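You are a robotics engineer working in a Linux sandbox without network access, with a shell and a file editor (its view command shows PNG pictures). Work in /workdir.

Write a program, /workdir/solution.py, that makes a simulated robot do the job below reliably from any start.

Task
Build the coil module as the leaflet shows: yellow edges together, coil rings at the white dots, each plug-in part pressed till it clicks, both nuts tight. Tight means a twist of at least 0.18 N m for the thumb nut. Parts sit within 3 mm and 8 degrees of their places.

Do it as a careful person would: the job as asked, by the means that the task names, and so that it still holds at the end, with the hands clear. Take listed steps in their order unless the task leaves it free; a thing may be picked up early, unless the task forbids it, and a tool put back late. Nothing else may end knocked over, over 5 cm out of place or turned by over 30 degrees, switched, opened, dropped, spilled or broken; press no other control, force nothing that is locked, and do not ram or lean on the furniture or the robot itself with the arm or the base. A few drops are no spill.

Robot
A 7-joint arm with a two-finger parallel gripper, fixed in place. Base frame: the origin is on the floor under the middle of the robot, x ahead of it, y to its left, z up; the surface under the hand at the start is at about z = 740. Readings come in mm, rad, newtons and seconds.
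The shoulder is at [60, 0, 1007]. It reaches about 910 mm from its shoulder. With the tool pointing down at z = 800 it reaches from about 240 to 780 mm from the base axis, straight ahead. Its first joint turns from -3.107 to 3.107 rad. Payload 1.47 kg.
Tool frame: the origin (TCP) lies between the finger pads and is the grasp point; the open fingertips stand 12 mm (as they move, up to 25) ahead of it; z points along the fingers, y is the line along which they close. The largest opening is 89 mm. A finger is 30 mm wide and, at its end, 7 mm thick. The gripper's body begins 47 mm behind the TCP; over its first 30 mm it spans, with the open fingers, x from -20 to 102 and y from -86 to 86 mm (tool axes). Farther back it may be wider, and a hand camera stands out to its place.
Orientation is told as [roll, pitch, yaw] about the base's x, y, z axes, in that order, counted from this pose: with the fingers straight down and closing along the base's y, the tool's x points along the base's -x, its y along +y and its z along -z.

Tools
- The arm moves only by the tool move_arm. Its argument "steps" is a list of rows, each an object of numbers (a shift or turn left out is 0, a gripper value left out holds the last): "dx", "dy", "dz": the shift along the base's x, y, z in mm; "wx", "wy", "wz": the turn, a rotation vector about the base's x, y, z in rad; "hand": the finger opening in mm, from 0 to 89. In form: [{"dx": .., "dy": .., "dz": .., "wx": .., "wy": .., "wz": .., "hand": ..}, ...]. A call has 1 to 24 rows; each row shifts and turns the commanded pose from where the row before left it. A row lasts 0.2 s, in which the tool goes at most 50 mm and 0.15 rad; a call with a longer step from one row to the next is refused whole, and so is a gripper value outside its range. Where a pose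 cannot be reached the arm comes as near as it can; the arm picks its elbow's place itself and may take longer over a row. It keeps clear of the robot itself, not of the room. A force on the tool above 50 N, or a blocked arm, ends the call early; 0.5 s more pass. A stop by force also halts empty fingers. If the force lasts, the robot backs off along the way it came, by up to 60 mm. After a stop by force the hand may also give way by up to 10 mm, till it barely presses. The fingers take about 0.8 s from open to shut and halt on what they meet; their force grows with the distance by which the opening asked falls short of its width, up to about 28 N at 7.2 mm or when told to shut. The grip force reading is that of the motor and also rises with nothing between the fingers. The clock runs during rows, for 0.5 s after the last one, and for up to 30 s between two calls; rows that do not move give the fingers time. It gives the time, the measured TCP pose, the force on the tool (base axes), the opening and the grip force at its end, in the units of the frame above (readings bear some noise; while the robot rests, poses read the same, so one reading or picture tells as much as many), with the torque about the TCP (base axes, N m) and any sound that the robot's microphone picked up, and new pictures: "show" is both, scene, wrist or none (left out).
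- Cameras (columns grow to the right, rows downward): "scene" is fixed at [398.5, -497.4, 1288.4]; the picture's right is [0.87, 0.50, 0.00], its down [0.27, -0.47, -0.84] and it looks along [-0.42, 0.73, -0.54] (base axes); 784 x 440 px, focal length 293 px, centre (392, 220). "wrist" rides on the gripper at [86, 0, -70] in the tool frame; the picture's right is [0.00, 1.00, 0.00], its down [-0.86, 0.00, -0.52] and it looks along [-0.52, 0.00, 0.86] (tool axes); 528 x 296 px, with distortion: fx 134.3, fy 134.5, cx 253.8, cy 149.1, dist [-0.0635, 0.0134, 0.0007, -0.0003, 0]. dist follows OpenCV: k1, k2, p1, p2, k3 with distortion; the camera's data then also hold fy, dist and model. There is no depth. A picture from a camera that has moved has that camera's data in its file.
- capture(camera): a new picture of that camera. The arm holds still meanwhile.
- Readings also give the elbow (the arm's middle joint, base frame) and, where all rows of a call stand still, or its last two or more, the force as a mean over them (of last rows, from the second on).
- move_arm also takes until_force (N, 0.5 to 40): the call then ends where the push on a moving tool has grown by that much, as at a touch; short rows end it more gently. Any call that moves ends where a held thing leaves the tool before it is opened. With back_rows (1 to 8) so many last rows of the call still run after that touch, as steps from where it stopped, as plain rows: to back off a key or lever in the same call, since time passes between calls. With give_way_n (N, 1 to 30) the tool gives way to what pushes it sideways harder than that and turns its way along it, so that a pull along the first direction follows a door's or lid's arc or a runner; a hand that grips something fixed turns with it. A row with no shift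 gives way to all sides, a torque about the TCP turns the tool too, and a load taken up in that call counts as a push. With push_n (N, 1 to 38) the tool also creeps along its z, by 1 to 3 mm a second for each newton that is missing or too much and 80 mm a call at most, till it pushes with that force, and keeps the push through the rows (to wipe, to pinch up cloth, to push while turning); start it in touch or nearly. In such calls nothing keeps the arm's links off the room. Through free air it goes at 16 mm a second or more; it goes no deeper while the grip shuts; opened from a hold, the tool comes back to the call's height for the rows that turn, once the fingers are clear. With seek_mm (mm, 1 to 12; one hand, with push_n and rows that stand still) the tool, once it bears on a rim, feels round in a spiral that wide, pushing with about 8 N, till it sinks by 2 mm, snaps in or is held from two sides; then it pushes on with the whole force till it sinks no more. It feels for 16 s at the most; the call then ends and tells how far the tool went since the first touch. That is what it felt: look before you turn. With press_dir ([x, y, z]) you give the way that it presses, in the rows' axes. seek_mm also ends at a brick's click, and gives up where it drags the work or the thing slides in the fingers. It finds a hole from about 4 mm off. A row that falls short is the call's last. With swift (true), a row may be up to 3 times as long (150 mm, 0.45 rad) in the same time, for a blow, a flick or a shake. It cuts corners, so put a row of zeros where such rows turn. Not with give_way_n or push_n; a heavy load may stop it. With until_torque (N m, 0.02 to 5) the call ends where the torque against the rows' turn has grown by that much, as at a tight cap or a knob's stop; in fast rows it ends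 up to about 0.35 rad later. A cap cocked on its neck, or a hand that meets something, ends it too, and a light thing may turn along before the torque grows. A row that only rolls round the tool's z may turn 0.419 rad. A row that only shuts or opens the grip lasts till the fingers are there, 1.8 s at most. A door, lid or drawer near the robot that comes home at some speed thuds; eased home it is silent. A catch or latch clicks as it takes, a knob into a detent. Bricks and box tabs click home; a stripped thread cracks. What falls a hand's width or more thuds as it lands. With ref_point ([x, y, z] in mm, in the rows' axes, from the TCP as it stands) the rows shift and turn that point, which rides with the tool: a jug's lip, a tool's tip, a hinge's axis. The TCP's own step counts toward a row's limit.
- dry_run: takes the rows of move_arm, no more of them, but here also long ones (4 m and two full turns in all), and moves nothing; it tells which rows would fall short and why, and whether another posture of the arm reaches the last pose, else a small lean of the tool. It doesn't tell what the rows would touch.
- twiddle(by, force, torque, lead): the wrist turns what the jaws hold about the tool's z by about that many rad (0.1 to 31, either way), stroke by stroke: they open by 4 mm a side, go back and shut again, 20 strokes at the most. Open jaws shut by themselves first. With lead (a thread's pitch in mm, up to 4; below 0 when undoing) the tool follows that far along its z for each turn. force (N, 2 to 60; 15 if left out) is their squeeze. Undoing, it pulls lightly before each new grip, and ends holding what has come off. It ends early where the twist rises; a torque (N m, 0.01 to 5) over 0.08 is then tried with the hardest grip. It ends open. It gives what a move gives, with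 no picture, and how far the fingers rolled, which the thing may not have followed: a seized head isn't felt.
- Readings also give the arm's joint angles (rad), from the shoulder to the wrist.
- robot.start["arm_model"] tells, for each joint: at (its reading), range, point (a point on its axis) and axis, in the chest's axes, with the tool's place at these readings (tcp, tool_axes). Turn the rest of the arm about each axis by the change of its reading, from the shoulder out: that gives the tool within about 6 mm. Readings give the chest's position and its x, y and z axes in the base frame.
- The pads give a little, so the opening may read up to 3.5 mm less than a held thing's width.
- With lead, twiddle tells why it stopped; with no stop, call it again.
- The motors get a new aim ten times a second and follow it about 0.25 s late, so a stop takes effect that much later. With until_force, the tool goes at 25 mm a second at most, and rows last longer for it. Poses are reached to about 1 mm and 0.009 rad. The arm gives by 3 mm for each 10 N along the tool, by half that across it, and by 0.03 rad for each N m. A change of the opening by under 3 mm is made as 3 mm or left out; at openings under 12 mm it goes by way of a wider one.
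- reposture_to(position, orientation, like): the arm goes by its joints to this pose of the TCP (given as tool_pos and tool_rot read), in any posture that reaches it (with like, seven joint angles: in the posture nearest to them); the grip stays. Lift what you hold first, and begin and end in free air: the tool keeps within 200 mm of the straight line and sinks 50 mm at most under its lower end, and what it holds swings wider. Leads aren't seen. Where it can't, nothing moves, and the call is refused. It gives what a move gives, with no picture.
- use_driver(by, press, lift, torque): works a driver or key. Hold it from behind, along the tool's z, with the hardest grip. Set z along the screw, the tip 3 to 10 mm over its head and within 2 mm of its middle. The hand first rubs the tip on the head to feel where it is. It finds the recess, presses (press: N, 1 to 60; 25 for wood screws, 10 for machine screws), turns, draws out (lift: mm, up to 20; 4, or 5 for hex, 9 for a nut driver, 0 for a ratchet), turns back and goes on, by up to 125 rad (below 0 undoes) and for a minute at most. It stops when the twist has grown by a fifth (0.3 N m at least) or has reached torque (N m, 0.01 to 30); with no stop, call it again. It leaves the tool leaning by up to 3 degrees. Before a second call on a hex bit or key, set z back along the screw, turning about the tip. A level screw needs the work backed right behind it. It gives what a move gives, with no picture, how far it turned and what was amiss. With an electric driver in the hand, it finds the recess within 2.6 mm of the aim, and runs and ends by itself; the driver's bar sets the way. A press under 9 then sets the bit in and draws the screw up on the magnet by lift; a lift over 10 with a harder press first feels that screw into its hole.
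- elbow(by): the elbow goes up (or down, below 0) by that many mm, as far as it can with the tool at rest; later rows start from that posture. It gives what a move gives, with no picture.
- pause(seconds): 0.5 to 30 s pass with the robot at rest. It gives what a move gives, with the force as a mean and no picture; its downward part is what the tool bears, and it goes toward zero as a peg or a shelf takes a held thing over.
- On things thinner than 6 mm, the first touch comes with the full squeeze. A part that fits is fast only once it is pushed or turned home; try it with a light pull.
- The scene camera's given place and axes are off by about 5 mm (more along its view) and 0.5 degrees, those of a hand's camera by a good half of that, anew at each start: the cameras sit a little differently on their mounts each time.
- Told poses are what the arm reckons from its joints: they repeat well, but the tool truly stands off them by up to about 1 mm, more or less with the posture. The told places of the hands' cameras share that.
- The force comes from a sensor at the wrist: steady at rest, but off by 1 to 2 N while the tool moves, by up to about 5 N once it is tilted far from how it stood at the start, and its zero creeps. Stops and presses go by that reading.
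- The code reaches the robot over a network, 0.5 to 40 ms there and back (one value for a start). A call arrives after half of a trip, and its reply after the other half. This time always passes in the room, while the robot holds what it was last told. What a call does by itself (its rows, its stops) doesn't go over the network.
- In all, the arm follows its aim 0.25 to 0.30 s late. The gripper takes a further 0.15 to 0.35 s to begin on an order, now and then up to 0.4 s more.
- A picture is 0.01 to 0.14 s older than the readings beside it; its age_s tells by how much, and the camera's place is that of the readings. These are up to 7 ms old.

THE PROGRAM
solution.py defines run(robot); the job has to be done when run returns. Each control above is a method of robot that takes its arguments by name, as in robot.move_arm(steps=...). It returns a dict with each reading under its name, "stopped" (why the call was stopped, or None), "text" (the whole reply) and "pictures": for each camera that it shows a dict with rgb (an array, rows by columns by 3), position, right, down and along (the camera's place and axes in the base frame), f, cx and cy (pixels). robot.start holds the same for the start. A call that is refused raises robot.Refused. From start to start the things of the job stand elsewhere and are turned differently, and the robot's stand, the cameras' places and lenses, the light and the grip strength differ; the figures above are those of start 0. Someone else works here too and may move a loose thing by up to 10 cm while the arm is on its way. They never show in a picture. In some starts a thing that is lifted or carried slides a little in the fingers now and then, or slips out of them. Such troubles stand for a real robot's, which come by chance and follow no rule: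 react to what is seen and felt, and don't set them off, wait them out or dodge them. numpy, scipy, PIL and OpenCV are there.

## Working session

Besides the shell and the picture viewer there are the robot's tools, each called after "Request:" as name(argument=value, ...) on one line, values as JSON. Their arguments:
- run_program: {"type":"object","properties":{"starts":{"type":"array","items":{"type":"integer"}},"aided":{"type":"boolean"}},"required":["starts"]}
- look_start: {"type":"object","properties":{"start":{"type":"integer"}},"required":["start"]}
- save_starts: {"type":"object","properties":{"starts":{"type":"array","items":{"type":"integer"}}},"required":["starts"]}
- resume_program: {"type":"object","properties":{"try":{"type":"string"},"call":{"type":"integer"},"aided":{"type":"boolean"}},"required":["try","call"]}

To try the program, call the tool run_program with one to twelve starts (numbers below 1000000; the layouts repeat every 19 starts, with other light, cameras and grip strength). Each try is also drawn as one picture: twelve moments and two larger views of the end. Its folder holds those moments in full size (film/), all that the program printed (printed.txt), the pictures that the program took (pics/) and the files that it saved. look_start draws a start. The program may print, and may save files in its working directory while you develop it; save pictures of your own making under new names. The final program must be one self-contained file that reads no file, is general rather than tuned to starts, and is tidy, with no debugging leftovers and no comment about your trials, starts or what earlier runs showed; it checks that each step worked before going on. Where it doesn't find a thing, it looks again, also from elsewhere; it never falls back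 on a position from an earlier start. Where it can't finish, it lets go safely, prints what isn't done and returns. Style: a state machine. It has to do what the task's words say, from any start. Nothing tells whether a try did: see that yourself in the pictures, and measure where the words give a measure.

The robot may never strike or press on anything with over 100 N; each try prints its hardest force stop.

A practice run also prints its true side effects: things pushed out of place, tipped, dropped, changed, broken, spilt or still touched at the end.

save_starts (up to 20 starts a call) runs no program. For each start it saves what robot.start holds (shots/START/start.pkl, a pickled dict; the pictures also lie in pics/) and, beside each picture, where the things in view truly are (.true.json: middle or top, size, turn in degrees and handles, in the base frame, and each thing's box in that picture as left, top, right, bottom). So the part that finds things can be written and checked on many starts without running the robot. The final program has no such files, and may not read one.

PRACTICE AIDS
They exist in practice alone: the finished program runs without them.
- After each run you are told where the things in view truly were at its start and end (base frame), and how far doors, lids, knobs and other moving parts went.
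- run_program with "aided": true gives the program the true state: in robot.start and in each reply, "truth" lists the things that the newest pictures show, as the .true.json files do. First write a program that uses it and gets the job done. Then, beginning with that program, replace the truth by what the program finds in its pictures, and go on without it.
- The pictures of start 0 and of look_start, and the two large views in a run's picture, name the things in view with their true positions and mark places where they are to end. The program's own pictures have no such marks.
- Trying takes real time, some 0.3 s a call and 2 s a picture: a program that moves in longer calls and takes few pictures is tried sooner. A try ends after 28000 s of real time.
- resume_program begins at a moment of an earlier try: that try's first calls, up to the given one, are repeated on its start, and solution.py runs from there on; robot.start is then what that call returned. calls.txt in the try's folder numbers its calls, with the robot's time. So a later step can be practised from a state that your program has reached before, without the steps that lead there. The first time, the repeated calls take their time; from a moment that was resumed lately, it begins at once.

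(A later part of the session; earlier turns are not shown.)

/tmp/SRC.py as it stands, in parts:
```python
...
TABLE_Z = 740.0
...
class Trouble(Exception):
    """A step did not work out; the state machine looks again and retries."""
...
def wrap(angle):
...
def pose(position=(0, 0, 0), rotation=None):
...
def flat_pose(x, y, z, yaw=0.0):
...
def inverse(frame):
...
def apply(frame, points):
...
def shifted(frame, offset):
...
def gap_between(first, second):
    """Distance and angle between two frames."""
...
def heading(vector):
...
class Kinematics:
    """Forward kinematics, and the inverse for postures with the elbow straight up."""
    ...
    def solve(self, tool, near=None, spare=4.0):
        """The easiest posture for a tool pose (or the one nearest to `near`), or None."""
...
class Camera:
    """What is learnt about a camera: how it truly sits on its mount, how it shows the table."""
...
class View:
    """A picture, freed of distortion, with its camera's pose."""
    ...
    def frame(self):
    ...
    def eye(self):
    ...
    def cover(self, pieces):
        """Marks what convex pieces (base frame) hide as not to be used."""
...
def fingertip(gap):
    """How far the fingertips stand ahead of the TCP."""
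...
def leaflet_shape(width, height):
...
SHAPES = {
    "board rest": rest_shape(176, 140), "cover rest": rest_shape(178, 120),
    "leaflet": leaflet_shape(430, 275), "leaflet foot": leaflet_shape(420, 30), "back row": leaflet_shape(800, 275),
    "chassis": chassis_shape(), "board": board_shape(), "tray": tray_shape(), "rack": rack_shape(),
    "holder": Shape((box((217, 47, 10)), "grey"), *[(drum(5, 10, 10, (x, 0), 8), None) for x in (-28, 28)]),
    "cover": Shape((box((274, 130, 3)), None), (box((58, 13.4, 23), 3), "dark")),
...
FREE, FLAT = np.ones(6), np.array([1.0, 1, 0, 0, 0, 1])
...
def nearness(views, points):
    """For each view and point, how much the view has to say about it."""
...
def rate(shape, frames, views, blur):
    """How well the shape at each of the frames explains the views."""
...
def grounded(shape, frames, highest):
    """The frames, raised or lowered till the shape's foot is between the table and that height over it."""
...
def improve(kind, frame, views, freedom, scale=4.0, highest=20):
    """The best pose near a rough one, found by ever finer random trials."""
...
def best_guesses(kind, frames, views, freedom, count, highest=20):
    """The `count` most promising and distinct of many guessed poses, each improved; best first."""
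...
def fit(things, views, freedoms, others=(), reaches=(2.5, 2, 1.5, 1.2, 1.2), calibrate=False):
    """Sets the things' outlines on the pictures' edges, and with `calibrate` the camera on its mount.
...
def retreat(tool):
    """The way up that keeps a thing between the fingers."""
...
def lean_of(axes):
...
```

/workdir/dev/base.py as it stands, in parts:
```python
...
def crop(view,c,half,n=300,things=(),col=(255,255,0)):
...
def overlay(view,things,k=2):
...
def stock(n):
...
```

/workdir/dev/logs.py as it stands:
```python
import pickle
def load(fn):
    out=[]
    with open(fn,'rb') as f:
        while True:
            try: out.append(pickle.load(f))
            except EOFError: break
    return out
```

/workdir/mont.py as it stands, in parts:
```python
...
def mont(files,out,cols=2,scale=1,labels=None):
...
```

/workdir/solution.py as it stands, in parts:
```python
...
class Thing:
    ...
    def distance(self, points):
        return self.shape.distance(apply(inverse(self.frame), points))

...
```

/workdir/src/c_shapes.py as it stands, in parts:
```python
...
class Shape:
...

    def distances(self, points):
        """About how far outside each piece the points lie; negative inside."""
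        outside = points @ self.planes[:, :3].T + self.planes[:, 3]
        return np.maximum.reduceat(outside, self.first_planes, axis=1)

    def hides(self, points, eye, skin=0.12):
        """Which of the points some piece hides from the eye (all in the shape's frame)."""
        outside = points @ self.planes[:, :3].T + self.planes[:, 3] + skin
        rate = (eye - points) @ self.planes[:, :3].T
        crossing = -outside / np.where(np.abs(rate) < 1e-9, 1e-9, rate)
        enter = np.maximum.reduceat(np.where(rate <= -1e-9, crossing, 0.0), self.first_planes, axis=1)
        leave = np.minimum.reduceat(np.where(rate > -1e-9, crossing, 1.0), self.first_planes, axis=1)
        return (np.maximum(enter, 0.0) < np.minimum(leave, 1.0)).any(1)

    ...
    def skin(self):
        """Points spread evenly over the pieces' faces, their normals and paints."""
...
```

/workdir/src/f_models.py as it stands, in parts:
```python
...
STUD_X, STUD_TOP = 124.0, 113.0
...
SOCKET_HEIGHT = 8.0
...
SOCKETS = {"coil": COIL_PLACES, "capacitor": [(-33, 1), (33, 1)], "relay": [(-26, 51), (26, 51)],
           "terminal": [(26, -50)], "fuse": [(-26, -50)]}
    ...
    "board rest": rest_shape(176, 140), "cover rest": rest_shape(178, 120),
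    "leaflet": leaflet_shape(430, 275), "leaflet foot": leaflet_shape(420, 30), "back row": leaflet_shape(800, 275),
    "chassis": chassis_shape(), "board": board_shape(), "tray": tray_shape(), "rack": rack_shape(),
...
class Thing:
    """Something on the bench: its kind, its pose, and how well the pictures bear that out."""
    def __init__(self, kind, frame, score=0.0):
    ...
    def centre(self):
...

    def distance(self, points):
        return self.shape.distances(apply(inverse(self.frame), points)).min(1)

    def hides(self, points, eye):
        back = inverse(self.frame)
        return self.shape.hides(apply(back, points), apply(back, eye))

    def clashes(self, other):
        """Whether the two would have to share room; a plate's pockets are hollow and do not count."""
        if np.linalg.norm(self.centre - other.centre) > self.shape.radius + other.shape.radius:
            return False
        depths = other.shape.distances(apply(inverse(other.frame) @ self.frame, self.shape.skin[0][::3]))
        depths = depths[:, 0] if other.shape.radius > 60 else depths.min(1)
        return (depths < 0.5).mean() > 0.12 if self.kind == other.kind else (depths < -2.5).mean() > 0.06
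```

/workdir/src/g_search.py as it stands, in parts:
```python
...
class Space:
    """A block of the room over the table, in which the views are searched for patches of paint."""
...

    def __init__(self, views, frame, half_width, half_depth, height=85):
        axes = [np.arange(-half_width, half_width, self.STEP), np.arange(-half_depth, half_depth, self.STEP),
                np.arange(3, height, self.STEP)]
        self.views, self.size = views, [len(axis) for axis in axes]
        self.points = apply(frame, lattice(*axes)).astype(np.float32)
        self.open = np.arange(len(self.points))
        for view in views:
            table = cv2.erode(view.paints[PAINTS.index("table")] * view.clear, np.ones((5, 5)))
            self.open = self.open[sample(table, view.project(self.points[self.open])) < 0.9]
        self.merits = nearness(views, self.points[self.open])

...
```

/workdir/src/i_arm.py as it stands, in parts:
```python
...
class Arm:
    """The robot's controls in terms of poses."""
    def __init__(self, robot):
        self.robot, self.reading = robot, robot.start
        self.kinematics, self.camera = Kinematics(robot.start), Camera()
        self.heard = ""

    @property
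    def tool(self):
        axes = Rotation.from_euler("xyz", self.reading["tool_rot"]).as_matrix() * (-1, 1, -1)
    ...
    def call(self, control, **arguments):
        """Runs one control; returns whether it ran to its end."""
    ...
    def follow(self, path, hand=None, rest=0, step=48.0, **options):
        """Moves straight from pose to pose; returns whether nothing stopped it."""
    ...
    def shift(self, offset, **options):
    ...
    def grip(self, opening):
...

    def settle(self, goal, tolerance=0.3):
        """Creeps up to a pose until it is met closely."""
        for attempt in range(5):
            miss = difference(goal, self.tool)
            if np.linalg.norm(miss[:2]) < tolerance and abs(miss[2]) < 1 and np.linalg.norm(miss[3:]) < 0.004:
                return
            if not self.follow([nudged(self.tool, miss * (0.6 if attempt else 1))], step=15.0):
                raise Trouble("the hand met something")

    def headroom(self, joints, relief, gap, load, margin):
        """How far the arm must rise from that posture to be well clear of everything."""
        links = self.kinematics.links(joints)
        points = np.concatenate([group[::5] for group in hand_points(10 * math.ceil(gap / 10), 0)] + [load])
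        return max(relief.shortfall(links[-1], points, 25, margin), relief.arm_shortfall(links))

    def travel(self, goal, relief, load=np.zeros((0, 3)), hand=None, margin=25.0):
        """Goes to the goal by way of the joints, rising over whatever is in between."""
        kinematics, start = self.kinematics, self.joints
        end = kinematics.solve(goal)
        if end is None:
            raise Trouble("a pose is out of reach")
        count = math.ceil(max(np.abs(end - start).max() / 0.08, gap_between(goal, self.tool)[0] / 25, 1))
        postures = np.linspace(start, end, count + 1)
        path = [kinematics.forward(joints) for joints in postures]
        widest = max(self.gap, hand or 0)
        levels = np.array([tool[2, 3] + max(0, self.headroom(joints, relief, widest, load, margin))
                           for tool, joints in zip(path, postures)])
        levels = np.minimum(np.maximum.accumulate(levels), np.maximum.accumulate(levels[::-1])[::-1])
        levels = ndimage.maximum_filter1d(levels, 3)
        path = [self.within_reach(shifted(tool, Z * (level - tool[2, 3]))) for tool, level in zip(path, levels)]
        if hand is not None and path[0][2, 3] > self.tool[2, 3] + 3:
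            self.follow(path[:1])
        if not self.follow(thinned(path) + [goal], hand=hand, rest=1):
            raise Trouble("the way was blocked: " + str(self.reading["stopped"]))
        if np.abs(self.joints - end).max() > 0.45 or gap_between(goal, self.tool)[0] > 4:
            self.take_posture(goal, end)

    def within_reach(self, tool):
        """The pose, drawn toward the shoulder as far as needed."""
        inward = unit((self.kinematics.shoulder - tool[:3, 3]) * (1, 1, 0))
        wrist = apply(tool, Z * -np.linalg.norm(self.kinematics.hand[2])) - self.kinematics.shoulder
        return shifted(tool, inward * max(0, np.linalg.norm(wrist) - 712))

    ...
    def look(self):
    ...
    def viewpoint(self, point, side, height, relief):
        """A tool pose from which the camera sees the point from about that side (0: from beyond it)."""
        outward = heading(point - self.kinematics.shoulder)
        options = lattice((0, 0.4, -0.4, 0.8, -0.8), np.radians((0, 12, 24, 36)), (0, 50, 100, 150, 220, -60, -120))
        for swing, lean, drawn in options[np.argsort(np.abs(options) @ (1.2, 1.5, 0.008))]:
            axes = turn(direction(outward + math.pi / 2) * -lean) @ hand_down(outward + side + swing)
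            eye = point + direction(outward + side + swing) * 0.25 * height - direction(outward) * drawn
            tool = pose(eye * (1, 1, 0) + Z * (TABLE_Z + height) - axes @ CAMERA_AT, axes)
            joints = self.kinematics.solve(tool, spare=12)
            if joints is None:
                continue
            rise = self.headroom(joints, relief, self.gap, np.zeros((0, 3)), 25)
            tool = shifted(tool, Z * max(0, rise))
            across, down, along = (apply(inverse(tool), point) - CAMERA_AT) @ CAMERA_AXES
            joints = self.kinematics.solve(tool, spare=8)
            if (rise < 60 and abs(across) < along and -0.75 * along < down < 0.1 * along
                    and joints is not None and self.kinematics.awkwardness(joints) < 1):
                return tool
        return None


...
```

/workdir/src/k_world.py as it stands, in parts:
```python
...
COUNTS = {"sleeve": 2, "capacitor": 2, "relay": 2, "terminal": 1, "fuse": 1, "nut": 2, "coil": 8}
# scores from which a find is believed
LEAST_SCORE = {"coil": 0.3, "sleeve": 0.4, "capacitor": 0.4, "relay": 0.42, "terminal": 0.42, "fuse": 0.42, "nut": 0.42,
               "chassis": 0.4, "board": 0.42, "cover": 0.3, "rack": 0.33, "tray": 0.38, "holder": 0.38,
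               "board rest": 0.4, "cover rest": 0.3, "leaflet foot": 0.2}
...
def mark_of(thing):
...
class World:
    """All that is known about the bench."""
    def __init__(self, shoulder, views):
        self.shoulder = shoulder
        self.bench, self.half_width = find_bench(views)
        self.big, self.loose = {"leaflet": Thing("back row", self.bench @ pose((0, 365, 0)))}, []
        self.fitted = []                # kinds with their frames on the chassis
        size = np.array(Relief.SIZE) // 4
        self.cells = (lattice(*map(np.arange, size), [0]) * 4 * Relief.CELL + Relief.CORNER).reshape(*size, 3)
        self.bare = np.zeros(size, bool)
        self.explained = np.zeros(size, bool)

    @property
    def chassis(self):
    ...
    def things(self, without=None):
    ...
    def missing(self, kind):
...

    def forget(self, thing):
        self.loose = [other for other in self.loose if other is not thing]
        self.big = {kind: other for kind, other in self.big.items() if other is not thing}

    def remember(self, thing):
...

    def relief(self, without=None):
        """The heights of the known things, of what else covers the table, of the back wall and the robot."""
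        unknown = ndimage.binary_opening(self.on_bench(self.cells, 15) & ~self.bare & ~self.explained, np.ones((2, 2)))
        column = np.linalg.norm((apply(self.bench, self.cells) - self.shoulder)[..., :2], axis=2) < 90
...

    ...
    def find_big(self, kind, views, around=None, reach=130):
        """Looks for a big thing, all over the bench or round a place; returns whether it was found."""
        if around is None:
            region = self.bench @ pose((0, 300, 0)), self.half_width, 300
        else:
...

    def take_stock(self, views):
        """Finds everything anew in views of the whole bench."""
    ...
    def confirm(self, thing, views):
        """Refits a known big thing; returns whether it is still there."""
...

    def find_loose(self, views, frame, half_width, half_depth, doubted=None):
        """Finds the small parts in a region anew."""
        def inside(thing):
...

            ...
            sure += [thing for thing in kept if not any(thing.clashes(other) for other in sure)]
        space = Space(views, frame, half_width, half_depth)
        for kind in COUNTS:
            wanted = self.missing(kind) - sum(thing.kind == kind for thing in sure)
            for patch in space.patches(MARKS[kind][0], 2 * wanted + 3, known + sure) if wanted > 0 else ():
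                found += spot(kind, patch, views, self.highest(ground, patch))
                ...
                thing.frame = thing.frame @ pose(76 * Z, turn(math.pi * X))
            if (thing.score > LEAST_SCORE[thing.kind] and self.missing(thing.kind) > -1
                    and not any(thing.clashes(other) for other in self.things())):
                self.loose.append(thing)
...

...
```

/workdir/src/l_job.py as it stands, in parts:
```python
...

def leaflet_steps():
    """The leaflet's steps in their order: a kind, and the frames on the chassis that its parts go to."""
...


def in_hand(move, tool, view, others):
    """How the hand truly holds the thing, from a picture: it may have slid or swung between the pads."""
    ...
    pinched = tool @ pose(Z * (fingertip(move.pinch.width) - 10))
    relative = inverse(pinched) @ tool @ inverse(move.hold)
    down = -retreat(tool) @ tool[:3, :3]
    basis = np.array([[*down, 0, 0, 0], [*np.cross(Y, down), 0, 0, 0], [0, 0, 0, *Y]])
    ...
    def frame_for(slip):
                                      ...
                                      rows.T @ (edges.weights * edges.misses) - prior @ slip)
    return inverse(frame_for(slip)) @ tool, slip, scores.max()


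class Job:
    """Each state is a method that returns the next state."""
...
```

```bash
cd /workdir && export OMP_NUM_THREADS=1 && python - <<'E'
s=open('src/g_search.py').read()
s=s.replace("    def __init__(self, views, frame, half_width, half_depth, height=85):","    def __init__(self, views, frame, half_width, half_depth, possible, height=85):")
s=s.replace("        self.open = np.arange(len(self.points))\n","        self.open = np.nonzero(possible(self.points))[0]\n")
open('src/g_search.py','w').write(s)
s=open('src/f_models.py').read()
a=s.index('    def clashes')
s=s[:a]+'''    def clashes(self, other):
        """Whether the two would have to share room, or this would be out of sight under a plate."""
        if np.linalg.norm(self.centre - other.centre) > self.shape.radius + other.shape.radius:
            return False
        points = apply(self.frame, self.shape.skin[0][::3])
        if self.kind == other.kind:
            return (other.distance(points) < 0.5).mean() > 0.12
        if other.shape.radius < 60:
            return (other.distance(points) < -2.5).mean() > 0.06
        back = inverse(other.frame)
        return other.shape.hides(apply(back, points + 2 * Z), apply(back, self.centre + 900 * Z), pieces=1).mean() > 0.15
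'''
open('src/f_models.py','w').write(s)
s=open('src/c_shapes.py').read()
s=s.replace('''    def distances(self, points):
        """About how far outside each piece the points lie; negative inside."""
        outside = points @ self.planes[:, :3].T + self.planes[:, 3]
        return np.maximum.reduceat(outside, self.first_planes, axis=1)
''','''    def distance(self, points):
        """About how far outside the shape the points lie; negative inside."""
        outside = points @ self.planes[:, :3].T + self.planes[:, 3]
        return np.maximum.reduceat(outside, self.first_planes, axis=1).min(1)
''')
s=s.replace('''    def hides(self, points, eye, skin=0.12):
        """Which of the points some piece hides from the eye (all in the shape's frame)."""
        outside = points @ self.planes[:, :3].T + self.planes[:, 3] + skin''','''    def hides(self, points, eye, pieces=None):
        """Which of the points the shape, or its first pieces, hide from the eye (all in its frame)."""
        outside = points @ self.planes[:, :3].T + self.planes[:, 3] + 0.12''')
s=s.replace("        return (np.maximum(enter, 0.0) < np.minimum(leave, 1.0)).any(1)","        return (np.maximum(enter, 0.0) < np.minimum(leave, 1.0))[:, :pieces].any(1)")
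open('src/c_shapes.py','w').write(s)
s=open('src/f_models.py').read()
s=s.replace("self.shape.distances(apply(inverse(self.frame), points)).min(1)","self.shape.distance(apply(inverse(self.frame), points))")
open('src/f_models.py','w').write(s)
s=open('src/k_world.py').read()
s=s.replace('''{"coil": 0.3, "sleeve": 0.4, "capacitor": 0.4, "relay": 0.42, "terminal": 0.42, "fuse": 0.42, "nut": 0.42,''','''{"coil": 0.28, "sleeve": 0.33, "capacitor": 0.35, "relay": 0.35, "terminal": 0.38, "fuse": 0.38, "nut": 0.38,''')
s=s.replace("        space = Space(views, frame, half_width, half_depth)\n","        space = Space(views, frame, half_width, half_depth, self.possible)\n")
s=s.replace("2 * wanted + 3, known","2 * wanted + 4, known")
s=s.replace('''    def relief(self, without=None):''','''    def possible(self, points):
        """Which points a part might be at: within reach, and not in the air before the bench."""
        local = apply(inverse(self.bench), points)
        return (local[:, 1] > 1.3 * (local[:, 2] - 30)) & (np.linalg.norm((points - self.shoulder)[:, :2], axis=1) < 900)

    def relief(self, without=None):''')
s=s.replace('''            if (thing.score > LEAST_SCORE[thing.kind] and self.missing(thing.kind) > -1
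''','''            if (thing.score > LEAST_SCORE[thing.kind] and self.missing(thing.kind) > -1 and inside(thing)
''')
open('src/k_world.py','w').write(s)
E
(python dev/t_plan.py 2 1 0 3 4 5 > /tmp/a.txt 2>&1 &  python dev/t_plan.py 18 7 11 12 13 16 > /tmp/b.txt 2>&1; wait) ; cat /tmp/a.txt /tmp/b.txt | sed 's/leaflet.*cover \([0-9]\)/cover \1/'
```

```text
2 89s cover 39 cover r 47 | slee 65 capa 60 rela  term  fuse 63 nut 71 coil 52,50,48,48,48,47,47,45,38
   err  slee 180 cove 10 rela 999 capa 431 missing {'sleeve': 1, 'capacitor': 1, 'relay': 2, 'terminal': 1, 'nut': 1, 'coil': -1} nut tilt [1]
1 87s cover 47 cover r 41 | slee 48 capa  rela 54 term  fuse 47,45 nut 61 coil 46,44,44,44,39,38,38,34
   err  slee 178 cove 4 capa 999 999 missing {'sleeve': 1, 'capacitor': 2, 'relay': 1, 'terminal': 1, 'fuse': -1, 'nut': 1} nut tilt [2]
0 81s cover 53 cover r 46 | slee 62 capa 62 rela 60 term 39 fuse 61,56 nut 73,72 coil 54,52,51,50,49,48,46,43,36
   err  slee 180 capa 116 missing {'sleeve': 1, 'capacitor': 1, 'relay': 1, 'fuse': -1, 'coil': -1} nut tilt [2, 3]
3 77s cover 46 cover r 50 | slee 62,56 capa 55 rela 69 term 62,40 fuse 61,51 nut 76,70 coil 49,49,48,43,43,43,41,38,31
   err  cove 4 capa 106 missing {'capacitor': 1, 'relay': 1, 'terminal': -1, 'fuse': -1, 'coil': -1} nut tilt [3, 1]
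4 84s cover 52 cover r 42 | slee 61,60 capa 61,59 rela 66,62 term 63 fuse 55,49 nut 72,67 coil 50,48,47,46,45,45,44,42,28
   err  missing {'fuse': -1, 'coil': -1} nut tilt [1, 1]
5 81s cover 47 cover r 41 | slee 59 capa 51,49 rela  term  fuse  nut 61 coil 49,49,46,46,46,45,44,44
   err  slee 179 cove 6 rela 999 missing {'sleeve': 1, 'relay': 2, 'terminal': 1, 'fuse': 1, 'nut': 1} nut tilt [1]
18 92s cover 50 cover r 40 | slee 59,54 capa 62,40 rela 61,40 term 60 fuse 61,48 nut 72,71 coil 49,48,47,46,45,44,42,36
   err  cove 5 capa 8 missing {'fuse': -1} nut tilt [3, 0]
7 81s cover 52 cover r 41 | slee 58,58 capa 62,57 rela 68,62 term 61 fuse 64,46 nut 74,64 coil 54,54,50,50,50,49,46,45
   err  missing {'fuse': -1} nut tilt [1, 3]
11 87s cover 59 cover r 44 | slee 67 capa  rela 63 term 44,39 fuse 65,44 nut 74 coil 54,53,53,52,51,51,48,46,29
   err  slee 179 capa 999 999 missing {'sleeve': 1, 'capacitor': 2, 'relay': 1, 'terminal': -1, 'fuse': -1, 'nut': 1, 'coil': -1} nut tilt [1]
12 84s cover 52 cover r 46 | slee 60 capa 65 rela  term 41 fuse 52 nut 73,61 coil 54,52,52,51,47,43,42,41,34
   err  slee 180 rela 999 capa 389 missing {'sleeve': 1, 'capacitor': 1, 'relay': 2, 'coil': -1} nut tilt [1, 2]
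13 81s cover 48 cover r 52 | slee 61,56 capa 60,59 rela 69 term  fuse 46 nut 75,74 coil 53,48,47,46,45,44,41,38
   err  missing {'relay': 1, 'terminal': 1} nut tilt [3, 1]
16 74s cover 51 cover r 42 | slee 61,56 capa 57 rela 63 term  fuse 60,52 nut 57,49 coil 51,48,44,42,39,39,38,35
   err  capa 373 missing {'capacitor': 1, 'relay': 1, 'terminal': 1, 'fuse': -1} nut tilt [43, 20]
```

```bash
cd /workdir && export OMP_NUM_THREADS=1 && cat > /tmp/m.py <<'E'
exec(open('dev/base.py').read())
for n in (0,1,2,3,4,5,7,11,12,13,16,18):
    B,hw,m,T=pickle.load(open('dev/stock%d.pkl'%n,'rb'))
    print(n,*['%s %s %.0f %.2f|'%(k,apply(inverse(B),f[:3,3]).round()[:2],np.degrees(heading((inverse(B)@f)[:3,0])),s) for k,f,s in T if k in('leaflet','chassis')])
E
python /tmp/m.py; cat dev/back.py
```

```text
0 leaflet [249.  -1.] 0 0.57| chassis [ -2. 280.] 2 0.59|
1 leaflet [203.   2.] -0 0.40| chassis [-10. 270.] 0 0.62|
2 leaflet [244.  -3.] -0 0.50| chassis [-18. 288.] 4 0.70|
3 leaflet [452.  -2.] -0 0.51| chassis [ 32. 280.] -5 0.64|
4 leaflet [ 54. 434.] 5 0.40| chassis [-26. 296.] 3 0.67|
5 leaflet [203.   1.] 1 0.41| chassis [-18. 279.] -3 0.62|
7 leaflet [ 53. 441.] -4 0.38| chassis [-43. 289.] -0 0.68|
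11 leaflet [260.   1.] 0 0.57| chassis [  5. 291.] 2 0.62|
12 leaflet [259.  -3.] -0 0.47| chassis [  6. 257.] -2 0.66|
13 leaflet [412.  -6.] 0 0.54| chassis [ 11. 298.] 1 0.69|
16 leaflet [260.  -4.] -0 0.47| chassis [  9. 302.] 4 0.66|
18 leaflet [ 80. 442.] -0 0.45| chassis [ 16. 241.] 0 0.62|
from base import *
ims=[]
for n in range(19):
    st,pics=survey(n);V=[rough_mask(View(p)) for p in pics]
    a=np.array(pics[5]['position'])-pics[0]['position'];a[2]=0;ex=unit(a);ey=np.cross(Z,ex)
    o=np.mean([p['position'] for p in pics],0);o[2]=742
    res=2.4;xs=np.arange(-630,630,res);ys=-np.arange(-420,260,res)
    P=o+xs[None,:,None]*ex+ys[:,None,None]*ey
    best=np.full(P.shape[:2],1e9);out=np.zeros(P.shape,np.uint8)
    for v in V:
        uv=v.project(P);d=np.linalg.norm(P-v.eye,axis=-1);m=(sample(v.clear,uv)>.9)&(d<best)
        out[m]=sample(v.image,uv)[m];best[m]=d[m]
    s=(np.array([60,0,0])-o);cv2.putText(out,'%d,%d'%(s@ex,s@ey),(230,275),0,.5,(255,255,255))
    ims.append(out)
mont(ims[:18],'v/a.png',3)
```

View /workdir/start0/pics/000_scene.png

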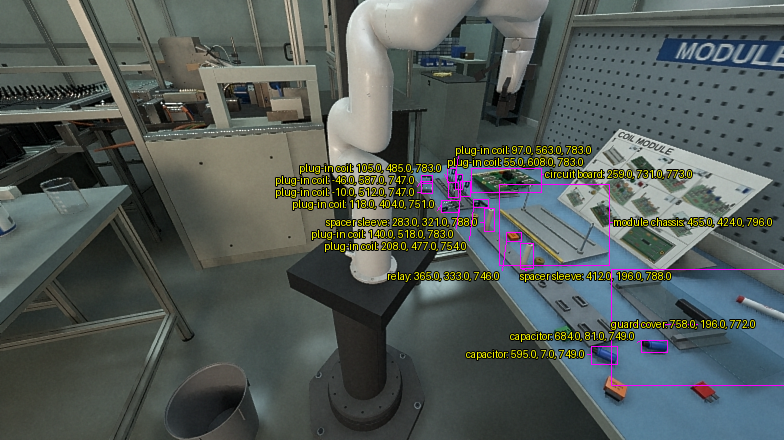

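```bash
cd /workdir && export OMP_NUM_THREADS=1 && python - <<'E'
s=open('src/k_world.py').read()
s=s.replace('''        if around is None:
            region =''','''        if kind == "leaflet foot":
            region = self.bench @ pose((0, 450, 0)), 250, 110
        elif around is None:
            region =''')
open('src/k_world.py','w').write(s)
E
(python dev/t_plan.py 2 1 0 3 4 5 > /tmp/a.txt 2>&1 &  python dev/t_plan.py 18 7 11 12 13 16 > /tmp/b.txt 2>&1; wait) ; cat /tmp/a.txt /tmp/b.txt | sed 's/leaflet.*cover \([0-9]\)/cover \1/'; python /tmp/m.py
```

```text
2 85s cover 39 cover r 47 | slee 65,60 capa 60,56 rela 69,58 term 57 fuse 63 nut 74,71 coil 52,50,48,48,48,47,47,45,38
   err  cove 10 missing {'coil': -1} nut tilt [3, 1]
1 82s cover 47 cover r 41 | slee 49,48 capa 47,45 rela 54,50 term 54 fuse 47,45 nut 61,44 coil 46,44,44,44,39,38,38,34
   err  cove 4 missing {'fuse': -1} nut tilt [2, 169]
0 77s cover 53 cover r 46 | slee 62,57 capa 62,61 rela 66,60 term 62 fuse 61,56 nut 73,72 coil 54,52,51,50,49,48,46,43,36
   err  missing {'fuse': -1, 'coil': -1} nut tilt [2, 1]
3 78s cover 46 cover r 50 | slee 62,56 capa 60,55 rela 69,58 term 62 fuse 61,51 nut 76,70 coil 49,49,48,43,43,43,41,38,31
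   err  cove 4 missing {'fuse': -1, 'coil': -1} nut tilt [3, 1]
4 82s cover 52 cover r 42 | slee 61,60 capa 61,59 rela 66,62 term 63 fuse 55,49 nut 72,67 coil 50,48,47,46,45,45,44,42,28
   err  missing {'fuse': -1, 'coil': -1} nut tilt [1, 1]
5 79s cover 47 cover r 41 | slee 59,55 capa 51,49 rela 63,41 term 54 fuse 55 nut 66,61 coil 49,49,46,46,46,45,44,44
   err  cove 6 missing {} nut tilt [0, 1]
18 88s cover 50 cover r 40 | slee 59,54 capa 62,40 rela 61,40 term 60 fuse 61,48 nut 72,71 coil 49,48,47,46,45,44,42,36
   err  cove 5 capa 8 missing {'fuse': -1} nut tilt [3, 0]
7 76s cover 52 cover r 41 | slee 58,58 capa 62,57 rela 68,62 term 61 fuse 64,46 nut 74,64 coil 54,54,50,50,50,49,46,45
   err  missing {'fuse': -1} nut tilt [1, 3]
11 85s cover 59 cover r 44 | slee 67,64 capa 64,50 rela 66,63 term 64,43 fuse 65,44 nut 74,62 coil 54,53,53,52,51,51,48,46,29
   err  missing {'terminal': -1, 'fuse': -1, 'coil': -1} nut tilt [1, 3]
12 82s cover 52 cover r 46 | slee 61,60 capa 65,60 rela 70,57 term 57 fuse 63,52 nut 73,61 coil 54,52,52,51,47,43,42,41,36
   err  missing {'fuse': -1, 'coil': -1} nut tilt [1, 1]
13 79s cover 48 cover r 52 | slee 61,56 capa 60,59 rela 69,61 term 64 fuse 63,46 nut 75,74 coil 53,48,47,46,45,44,41,38
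   err  missing {'fuse': -1} nut tilt [3, 1]
16 72s cover 51 cover r 42 | slee 61,56 capa 61,57 rela 70,63 term 60 fuse 60,52 nut 57,49 coil 51,48,44,42,39,39,38,35
   err  missing {'fuse': -1} nut tilt [43, 20]
0 leaflet [ 11. 451.] -4 0.40| chassis [ -2. 280.] 2 0.59|
1 leaflet [-83. 427.] -6 0.30| chassis [-10. 270.] 0 0.62|
2 leaflet [ -3. 435.] -2 0.46| chassis [-18. 288.] 4 0.70|
3 leaflet [-26. 444.] 6 0.42| chassis [ 32. 280.] -5 0.64|
4 leaflet [ 54. 434.] 5 0.40| chassis [-26. 296.] 3 0.67|
5 leaflet [ -6. 420.] -2 0.34| chassis [-18. 279.] -3 0.62|
7 leaflet [114. 437.] -4 0.36| chassis [-43. 289.] -0 0.68|
11 leaflet [-86. 439.] 1 0.40| chassis [  5. 291.] 2 0.62|
12 leaflet [  3. 463.] -1 0.37| chassis [  6. 257.] -2 0.66|
13 leaflet [-73. 429.] -1 0.43| chassis [ 11. 298.] 1 0.69|
16 leaflet [ 71. 453.] 2 0.45| chassis [  9. 302.] 4 0.66|
18 leaflet [ 26. 442.] -0 0.42| chassis [ 16. 241.] 0 0.62|
```

```bash
cd /workdir && export OMP_NUM_THREADS=1 && cat > /tmp/m.py <<'E'
exec(open('dev/base.py').read())
ims=[]
for n in (0,1,4,7,11,16):
    st,B,hw,T,V=stock(n);sv=View(st['pictures']['scene'],Camera())
    foot=[t for t in T if t.kind=='leaflet'][0]
    G=np.array([foot.frame@flat_pose(x,y,0,a) for x in range(-160,161,8) for y in (-10,0,10) for a in (-.05,0,.05)])
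    SHAPES['low']=leaflet_shape(430,110)
    a=best_guesses('leaflet',G.copy(),[sv],FLAT,2);b=best_guesses('low',G.copy(),V,FLAT,2)
    print(n,*['%s %.0f %.2f |'%(apply(inverse(B),t.frame[:3,3]).round()[:2],np.degrees(heading((inverse(B)@t.frame)[:3,0])),t.score) for t in a[:1]+b[:1]])
    if n in(0,1,4):
        c=apply(foot.frame,(0,60,130))
        ims+= [crop(sv,c,330,380,a[:1]+b[:1])]
        m=nearness(V,apply(b[0].frame,(200,0,20))[None])[:,0];ims.append(cv2.resize(overlay(V[m.argmax()],b[:1]),(675,380)))
mont(ims,'v/m.png',2,0.9)
E
python /tmp/m.py
```

```text
0 [ 32. 438.] -8 0.38 | [ 17. 451.] -6 0.39 |
1 [-67. 423.] -6 0.46 |
4 [ 66. 430.] 6 0.34 | [ 21. 433.] 5 0.43 |
7 [ 17. 461.] -4 0.40 | [ 43. 441.] -4 0.53 |
11 [-46. 425.] -1 0.32 | [-43. 440.] 1 0.49 |
16 [ 70. 454.] 3 0.39 | [ 56. 459.] 2 0.52 |
```

View /workdir/v/m.png

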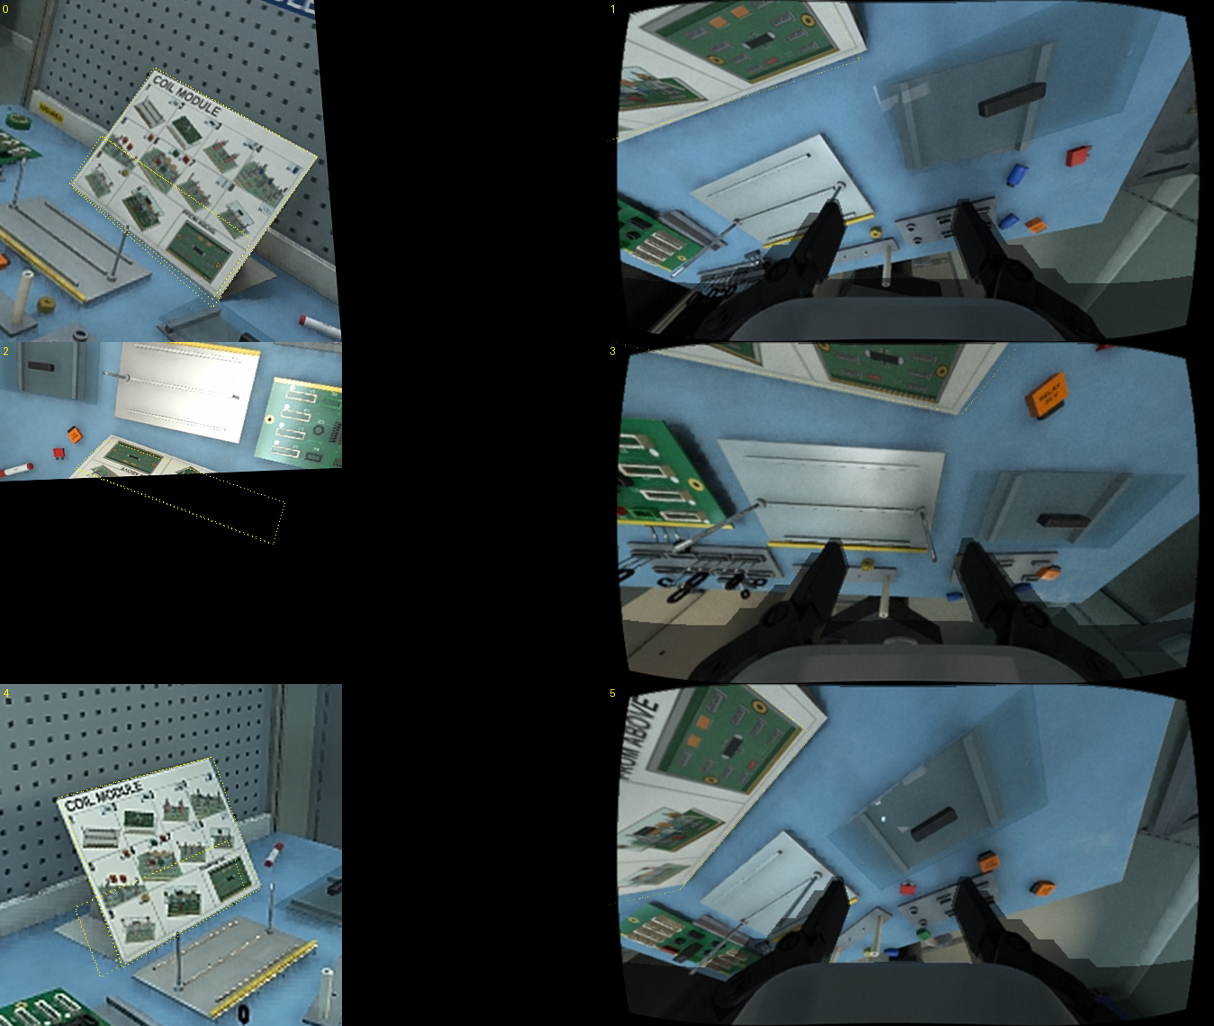

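```bash
cd /workdir && export OMP_NUM_THREADS=1 && python - <<'E'
s=open('src/f_models.py').read()
s=s.replace('"leaflet": leaflet_shape(430, 275), "leaflet foot": leaflet_shape(420, 30)','"leaflet": leaflet_shape(460, 275), "leaflet foot": leaflet_shape(420, 110)')
open('src/f_models.py','w').write(s)
s=open('src/k_world.py').read()
s=s.replace('''                    and not any(thing.clashes(other) for other in self.things())):''','''                    and not any(thing.clashes(other) or other.distance(mark_of(thing)[None]) < 1
                                for other in self.things())):''')
s=s.replace('''        self.explained = np.zeros(size, bool)
''','''        self.explained = np.zeros(size, bool)
        self.snags = []                 # places where taking a thing did not work
''')
s=s.replace('''    def forget(self, thing):''','''    def snags_at(self, thing):
        return sum(np.linalg.norm(place - thing.centre) < 12 for place in self.snags)

    def candidates(self, kind):
        """The things of a kind that are yet to be fitted: the sure, standing and topmost ones first."""
        def order(thing):
            return (self.snags_at(thing), thing.score < LEAST_SCORE[kind] + 0.09,
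                    -round(thing.centre[2] / 4), -thing.score)

        return sorted((thing for thing in [*self.big.values(), *self.loose] if thing.kind == kind), key=order)

    def forget(self, thing):''')
s=s.replace('''    def find_loose(self, views, frame,''','''    def locate_module(self, views, by):
        """Sets the chassis by close views of itself or of its board; returns how well they bear that out."""
        place = dict(self.fitted).get(by, np.eye(4))
        found = improve(by, self.chassis.frame @ place, views, FLAT, 2.0, 30)
        if found.score > 0.5 * LEAST_SCORE[by]:
            fit([found], views, [FREE], [thing for thing in self.things() if thing.kind != by])
            frame = found.frame @ inverse(place)
            self.chassis.frame = flat_pose(*frame[:3, 3], heading(frame[:3, 0]))
        return found.score

    def find_loose(self, views, frame,''')
open('src/k_world.py','w').write(s)
s=open('src/i_arm.py').read()
s=s.replace('''        self.heard = ""

''','''        self.heard = ""
        self.load = np.zeros((0, 3))    # points on what the hand holds, in the tool frame

''',1)
s=s.replace("def headroom(self, joints, relief, gap, load, margin):","def headroom(self, joints, relief, gap, margin):").replace("+ [load])","+ [self.load])")
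s=s.replace("def travel(self, goal, relief, load=np.zeros((0, 3)), hand=None, margin=25.0):","def travel(self, goal, relief, hand=None, margin=25.0):")
s=s.replace("self.headroom(joints, relief, widest, load, margin)","self.headroom(joints, relief, widest, margin)")
s=s.replace("self.headroom(joints, relief, self.gap, np.zeros((0, 3)), 25)","self.headroom(joints, relief, self.gap, 25)")
s=s.replace('''    def settle(self, goal''','''    def touch(self, goal, force):
        """Moves gently toward the goal; returns whether it met something on the way."""
        return not self.follow([goal], step=5.0, until_force=force)

    def press(self, force, seek=None):
        """Presses straight down, if asked first feeling round for a hole."""
        feel = {"seek_mm": seek} if seek else {}
        self.call("move_arm", steps=[{}] * 3, push_n=force, press_dir=[0, 0, -1], **feel)

    def settle(self, goal''')
s=s.replace('''    def within_reach(self, tool):''','''    def over(self, tool, relief, margin):
        """The pose, raised till the hand and its load are clear of everything, as far as the arm reaches."""
        joints = self.kinematics.solve(tool)
        rise = 0 if joints is None else max(0, self.headroom(joints, relief, self.gap, margin))
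        poses_over = [shifted(tool, Z * height) for height in np.linspace(rise, 0, 8)]
        return next((above for above in poses_over if self.kinematics.solve(above) is not None), tool)

    def within_reach(self, tool):''')
open('src/i_arm.py','w').write(s)
s=open('src/l_job.py').read()
a=s.index('class Job:')
s=s[:a]+'''def seating(kind, frame, views):
    """How far above its seat a part is seen to stand, and how well it is seen there."""
    rises = np.arange(-3, 16, 0.5)
    scores = rate(SHAPES[kind], np.array([shifted(frame, Z * rise) for rise in rises]), views, 0.8)
    return rises[scores.argmax()], scores.max()


class Job:
    """Each state is a method that returns the next state."""

    def __init__(self, robot):
        self.arm = Arm(robot)
        views = [View(picture, Camera()) for picture in robot.start["pictures"].values()]
        self.world = World(self.arm.kinematics.shoulder, views)
        self.steps = leaflet_steps()
        self.part = None                # the thing being worked on
        self.move = None                # what is planned for it
        self.hold = None                # the tool's pose in the thing's frame while it is held
        self.attempts = 0               # at fitting it with this hold
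        self.tours = 0                  # of the bench since the last part was fitted
        self.setbacks = 0

    def run(self, state):
        while state:
            try:
                state = state()
            except Trouble as trouble:
                print(f"{state.__name__}: {trouble}")
                self.setbacks += 1
                state = self.recover if self.setbacks < MOST_SETBACKS and state != self.give_up else self.give_up

    def due(self):
        """The kind whose turn it is, and its free places on the chassis."""
        for kind, places in self.steps:
            free = [place for place in places if not any(np.allclose(place, frame) for _, frame in self.world.fitted)]
            if free:
                return kind, free
        return None, []

    def look_at(self, point, sides, height):
        """Pictures of a point from several sides."""
        relief, views = self.world.relief(), []
        for side in sides:
            tool = self.arm.viewpoint(point, side, height, relief)
            if tool is not None:
                self.arm.travel(tool, relief)
                views.append(self.arm.look())
        return views

    def look_round(self, point, height):
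        """Pictures of a point from three sides, beginning with the one that the hand is nearest to."""
        outward = heading(point - self.arm.kinematics.shoulder)
        sides = (1.6, 0, -1.6) if wrap(heading(self.arm.tool[:3, 0]) - outward) > 0 else (-1.6, 0, 1.6)
        views = self.look_at(point, sides, height)
        if len(views) < 2:
            raise Trouble("a place cannot be looked at")
        return views

    # ---- finding

    def survey(self):
        """Goes over the whole bench, each time by other stations."""
        if self.tours >= MOST_TOURS:
            return self.give_up
        bench, views, offset = self.world.bench, [], (0, 60, -50)[self.tours % 3]
        self.tours += 1
        for stations, depth, side in ((np.linspace(-480, 480, 7), 110, -1.3), (np.linspace(450, -450, 6), 330, 0.0),
                                      (np.linspace(-450, 450, 7), 70, 1.3)):
            for station in stations:
                views += self.look_at(apply(bench, (station + offset, depth + offset, 0)), [side], 215)
        self.world.take_stock(views)
        return self.choose

    def choose(self):
        """Picks the part that is to be fitted next."""
        kind, _ = self.due()
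        if kind is None:
            return self.finish
        candidates = [thing for thing in self.world.candidates(kind) if self.world.snags_at(thing) < MOST_SNAGS]
        if not candidates:
            return self.survey
        self.part = candidates[0]
        return self.inspect

    def inspect(self):
        """Looks at the part and its neighbours closely, and follows it if it has been moved."""
        world, old = self.world, self.part
        if old.kind in COUNTS:
            views = self.look_round(old.centre, 150)
            world.find_loose(views, pose((*old.centre[:2], TABLE_Z), world.bench[:3, :3]), 135, 135, doubted=old)
        else:
            views = self.look_round(old.centre, 220)
            if not world.confirm(old, views):
                world.forget(old)
                world.find_big(old.kind, views, old.centre)
        distances = {np.linalg.norm(thing.centre - old.centre): thing for thing in world.candidates(old.kind)}
        if min(distances, default=np.inf) > 30:
            print(f"the {old.kind} is not where it was")
            return self.choose
        self.part = distances[min(distances)]
        return self.plan

    def plan(self):
        world, part = self.world, self.part
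        self.move = world.plan(self.arm.kinematics, part, [world.chassis.frame @ place for place in self.due()[1]])
        if self.move is None:
            world.snags.append(part.centre)
            print(f"there is no way to take the {part.kind} as it lies")
            return self.choose
        return self.pick

    # ---- taking

    def pick(self):
        """Hovers over the part, checks that it is still there, and grips it."""
        arm, world, move, thing = self.arm, self.world, self.move, self.move.thing
        grasp = thing.frame @ move.hold
        tips = apply(grasp, Z * fingertip(move.opening))[2]
        back = retreat(grasp) * (apply(thing.frame, thing.shape.extremes)[:, 2].max() - tips + 18)
        arm.travel(shifted(grasp, back), world.relief(), hand=move.opening)
        view = arm.look()
        seen = improve(thing.kind, thing.frame, [view], FLAT, 1.0, 200)
        if seen.score < 0.6 * LEAST_SCORE[thing.kind] or np.linalg.norm(seen.centre - thing.centre) > 5:
            raise Trouble(f"the {thing.kind} is not as it was seen")
        fit([thing], [view], [FLAT], world.things(self.part), (2, 1.5, 1.2))
        grasp = thing.frame @ move.hold
        arm.settle(shifted(grasp, back * 0.8), 0.5)
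        if arm.touch(grasp, 7) and gap_between(grasp, arm.tool)[0] > 2.5:
            raise Trouble(f"the fingers met something over the {thing.kind}")
        miss = apply(inverse(grasp), arm.tool[:3, 3])
        arm.grip(0)
        if not -3.5 < arm.gap - move.pinch.width < 2.0 or arm.gap < 0.5:
            raise Trouble(f"the {thing.kind} is not between the pads as it should be")
        world.forget(self.part)
        self.take_hold(move.hold @ pose(miss * (1, 0, 1)))
        self.attempts = 0
        if not arm.shift(retreat(grasp) * 14, step=5.0):
            raise Trouble(f"the {thing.kind} did not come up")
        return self.carry

    def take_hold(self, hold):
        shape = self.move.thing.shape
        self.hold = hold
        self.arm.load = apply(inverse(hold), np.r_[shape.extremes, shape.skin[0][::6]])

    def let_go(self):
        """Opens the fingers and draws them clear of the thing; returns where it is left."""
        arm, move = self.arm, self.move
        thing = Thing(move.thing.kind, arm.tool @ inverse(self.hold), 1.0)
        arm.grip(move.release)
        self.hold, arm.load = None, arm.load[:0]
        tips = apply(arm.tool, Z * fingertip(move.release))[2]
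        arm.shift(retreat(arm.tool) * (apply(thing.frame, thing.shape.extremes)[:, 2].max() - tips + 20), step=12.0)
        return thing

    def carry(self):
        """Brings the thing over its target and lines it up by sight, first from high up, then from near."""
        arm, world, move, kind = self.arm, self.world, self.move, self.move.thing.kind
        relief, entry = world.relief(), Z * (self.entry_height() + 6)
        arm.travel(arm.over(shifted(move.target @ self.hold, entry + 15 * Z), relief, 15), relief)
        for tolerance in (1.0, 0.25):
            view = arm.look()
            self.take_hold(in_hand(move, self.hold, arm.tool, view, world.things()))
            if move.final and kind != "board":
                view.cover([apply(arm.tool @ inverse(self.hold), piece) for piece in move.thing.shape.pieces[kind == "cover":]])
                place = inverse(world.chassis.frame) @ move.target
                if world.locate_module([view], "board" if kind in SOCKETS else "chassis") < 0.2:
                    raise Trouble("the module is not where it was")
                move.target = world.chassis.frame @ place
            goal = shifted(move.target @ self.hold, entry)
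            if not arm.follow([shifted(goal, Z * (arm.tool[2, 3] - goal[2, 3])), goal], step=15.0):
                raise Trouble(f"the {kind} met something on its way down")
            arm.settle(goal, tolerance)
        if not move.final:
            return self.set_down
        return self.plug if kind in SOCKETS else self.screw if kind == "nut" else self.thread

    def entry_height(self):
        """How far over its target the thing first meets what takes it."""
        if not self.move.final or self.move.thing.kind in SOCKETS:
            return SOCKET_HEIGHT
        return self.world.chassis.frame[2, 3] + STUD_TOP - self.move.target[2, 3]

    def height_left(self):
        """How far the held thing is over its target."""
        return (self.arm.tool @ inverse(self.hold))[2, 3] - self.move.target[2, 3]

    # ---- putting

    def set_down(self):
        """Leaves the thing where it can be taken anew."""
        arm, move = self.arm, self.move
        arm.touch(shifted(move.target @ self.hold, -6 * Z), 3)
        self.let_go()
        self.part = Thing(move.thing.kind, move.target, 1.0)
        self.world.remember(self.part)
        return self.inspect

    def plug(self):
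        """Feels the part into its socket and presses till it clicks."""
        arm = self.arm
        arm.heard = ""
        arm.touch(self.move.target @ self.hold, 4)
        if "snap" not in arm.heard:
            arm.press(24, seek=4)
        if "snap" not in arm.heard and self.height_left() > SOCKET_HEIGHT - 3:
            return self.try_again
        self.let_go()
        return self.verify

    def thread(self):
        """Lowers the board, a sleeve or the cover over the studs."""
        arm = self.arm
        for _ in range(3):
            arm.touch(shifted(self.move.target @ self.hold, -6 * Z), 5)
            if self.height_left() < 4:
                self.let_go()
                return self.verify
            arm.press(8, seek=4)
        return self.try_again

    def screw(self):
        """Starts the nut on its stud and turns it till it is tight."""
        arm = self.arm
        arm.touch(self.move.target @ self.hold, 3)
        for _ in range(6):
            arm.call("twiddle", by=31, lead=1.0, torque=0.25)
            if "tight" in arm.reading["text"]:
                break
        self.let_go()
        return self.verify

    def try_again(self):
        """Lifts the thing off and lines it up once more."""
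        self.attempts += 1
        self.arm.shift(Z * (self.entry_height() + 10 - self.height_left()), step=8.0)
        if self.attempts >= 3:
            raise Trouble(f"the {self.move.thing.kind} does not go in")
        return self.carry

    def verify(self):
        """Checks by sight that the part sits in its place."""
        world, kind, target = self.world, self.move.thing.kind, self.move.target
        rise, score = seating(kind, target, [self.arm.look()])
        if score < 0.5 * LEAST_SCORE[kind] or rise > 3 and "snap" not in self.arm.heard:
            self.part = Thing(kind, shifted(target, Z * rise), 1.0)
            world.remember(self.part)
            raise Trouble(f"the {kind} is not seen in its place")
        places = [(gap_between(world.chassis.frame @ place, target)[0], place) for place in self.due()[1]]
        world.fitted.append((kind, min(places, key=lambda pair: pair[0])[1]))
        self.tours = 0
        return self.choose

    # ---- ending

    def recover(self):
        """Puts back what the hand holds, or gets the empty hand clear; then looks at the part again."""
        arm, move = self.arm, self.move
        if self.hold is not None and arm.gap > max(0.5, move.pinch.width - 4):
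            move.target, move.release, move.final = move.thing.frame, move.opening, False
            return self.carry
        if self.hold is not None:
            self.part = Thing(move.thing.kind, arm.tool @ inverse(self.hold))
            self.part.frame = grounded(self.part.shape, self.part.frame[None], 10)[0]
            self.world.remember(self.part)
        self.hold, arm.load = None, arm.load[:0]
        if move is None:
            return self.survey
        self.world.snags.append(self.part.centre)
        arm.grip(max(arm.gap, move.opening))
        arm.shift(retreat(arm.tool) * 30, step=10.0)
        return self.inspect

    def give_up(self):
        kind, places = self.due()
        print(f"Not done: {len(places)} x {kind}, and the steps after it.")
        if self.hold is not None:
            self.arm.touch(shifted(self.arm.tool, Z * (TABLE_Z - self.arm.tool[2, 3])), 3)
            self.let_go()

    def finish(self):
        self.arm.shift(Z * 40)
        print("The coil module is built.")


def run(robot):
    job = Job(robot)
    job.run(job.survey)
'''
s=s.replace('''def in_hand(move, tool, view, others):''','''def in_hand(move, hold, tool, view, others):''').replace("tool @ inverse(move.hold)\n    down","tool @ inverse(hold)\n    down")
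s=s.replace("    return inverse(frame_for(slip)) @ tool, slip, scores.max()","    return inverse(frame_for(slip)) @ tool")
s=s.replace('''def leaflet_steps():''','''MOST_SETBACKS, MOST_TOURS, MOST_SNAGS = 40, 3, 4


def leaflet_steps():''')
open('src/l_job.py','w').write(s)
E
cat > dev/t_moves.py <<'E'
exec(open('dev/base.py').read())
def world_of(n):
    st,_=survey(n);kin=Kinematics(st)
    w=World(kin.shoulder,[View(p,Camera()) for p in st['pictures'].values()])
    w.bench,w.half_width,m,T=pickle.load(open('dev/stock%d.pkl'%n,'rb'));w.bare,w.explained=pickle.load(open('dev/bare%d.pkl'%n,'rb'))
    for k in COUNTS: w.loose+=sorted([Thing(*t) for t in T if t[0]==k],key=lambda t:-t.score)[:COUNTS[k]]
    w.big={t[0]:Thing(*t) for t in T if t[0] not in COUNTS}
    return kin,w
def desc(m):
    a=m.thing.frame@m.hold;b=m.target@m.hold
    return '%s%s w%.0f o%d/%d %.0f>%.0f c%.1f'%('F' if m.final else 's',m.thing.kind[:3],m.pinch.width,m.opening,m.release,np.degrees(lean_of(a)),np.degrees(lean_of(b)),m.cost)
def sim(n,verbose=True):
    kin,w=world_of(n);t0=time.time();out=[];count=0
    for kind,places in leaflet_steps():
        places=list(places);tries=0
        while places:
            m=None
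            for t in w.candidates(kind):
                m=w.plan(kin,t,[w.chassis.frame@p for p in places])
                if m: break
            tries+=1
            if m is None or tries>3:
                out.append('\n   !!STUCK %s %s\n'%(kind,[(apply(inverse(w.bench),t.centre).round().tolist(),int(np.degrees(np.arccos(t.frame[2,2])))) for t in w.candidates(kind)]))
                for t in w.candidates(kind): w.forget(t)
                w.fitted+=[(kind,p) for p in places];break
            w.forget(t);count+=1
            if verbose or m.cost>3.5: out.append(desc(m))
            if m.final:
                k=np.argmin([gap_between(w.chassis.frame@p,m.target)[0] for p in places]);w.fitted.append((kind,places.pop(k)));tries=0
            else: w.remember(Thing(kind,m.target,1.0))
    print(n,'%d moves %.0fs'%(count,time.time()-t0),' | '.join(out),flush=True)
if __name__=='__main__':
    for n in map(int,sys.argv[2:]): sim(n,sys.argv[1]=='v')
E
timeout 550 python dev/t_moves.py v 11
```

```text
11 33 moves 137s Fboa w20 o32/32 1>0 c0.6 | Fcoi w2 o14/14 0>0 c0.3 | Fcoi w2 o14/14 0>0 c0.3 | scoi w7 o19/19 15>75 c4.1 | Fcoi w2 o14/14 0>0 c0.3 | scoi w7 o19/19 41>45 c4.1 | Fcoi w2 o14/14 0>0 c0.3 | scoi w7 o19/19 53>22 c3.1 | Fcoi w7 o19/19 0>0 c0.8 | scoi w7 o19/19 2>83 c3.1 | Fcoi w7 o19/19 0>0 c0.8 | scoi w7 o19/19 4>83 c3.6 | Fcoi w7 o19/19 0>0 c0.8 | scoi w7 o19/19 40>45 c4.1 | Fcoi w7 o19/19 0>0 c0.8 | scap w18 o23/30 13>75 c4.9 | Fcap w18 o30/30 0>0 c0.3 | scap w18 o26/30 44>45 c5.1 | Fcap w18 o30/26 0>0 c0.5 | srel w29 o37/41 30>52 c4.2 | Frel w12 o24/24 0>0 c0.3 | srel w29 o41/41 16>75 c4.1 | Frel w12 o24/24 0>0 c0.6 | ster w31 o43/43 38>52 c3.5 | Fter w14 o26/26 0>0 c0.3 | sfus w29 o37/41 1>0 c1.7 | sfus w29 o37/37 53>38 c5.2 | Ffus w8 o20/20 0>0 c0.6 | Fsle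 w15 o27/27 0>0 c0.1 | Fsle w15 o27/23 0>0 c0.2 | Fcov w58 o70/70 6>0 c0.8 | Fnut w26 o38/38 3>0 c0.1 | Fnut w26 o38/38 1>0 c1.2
```

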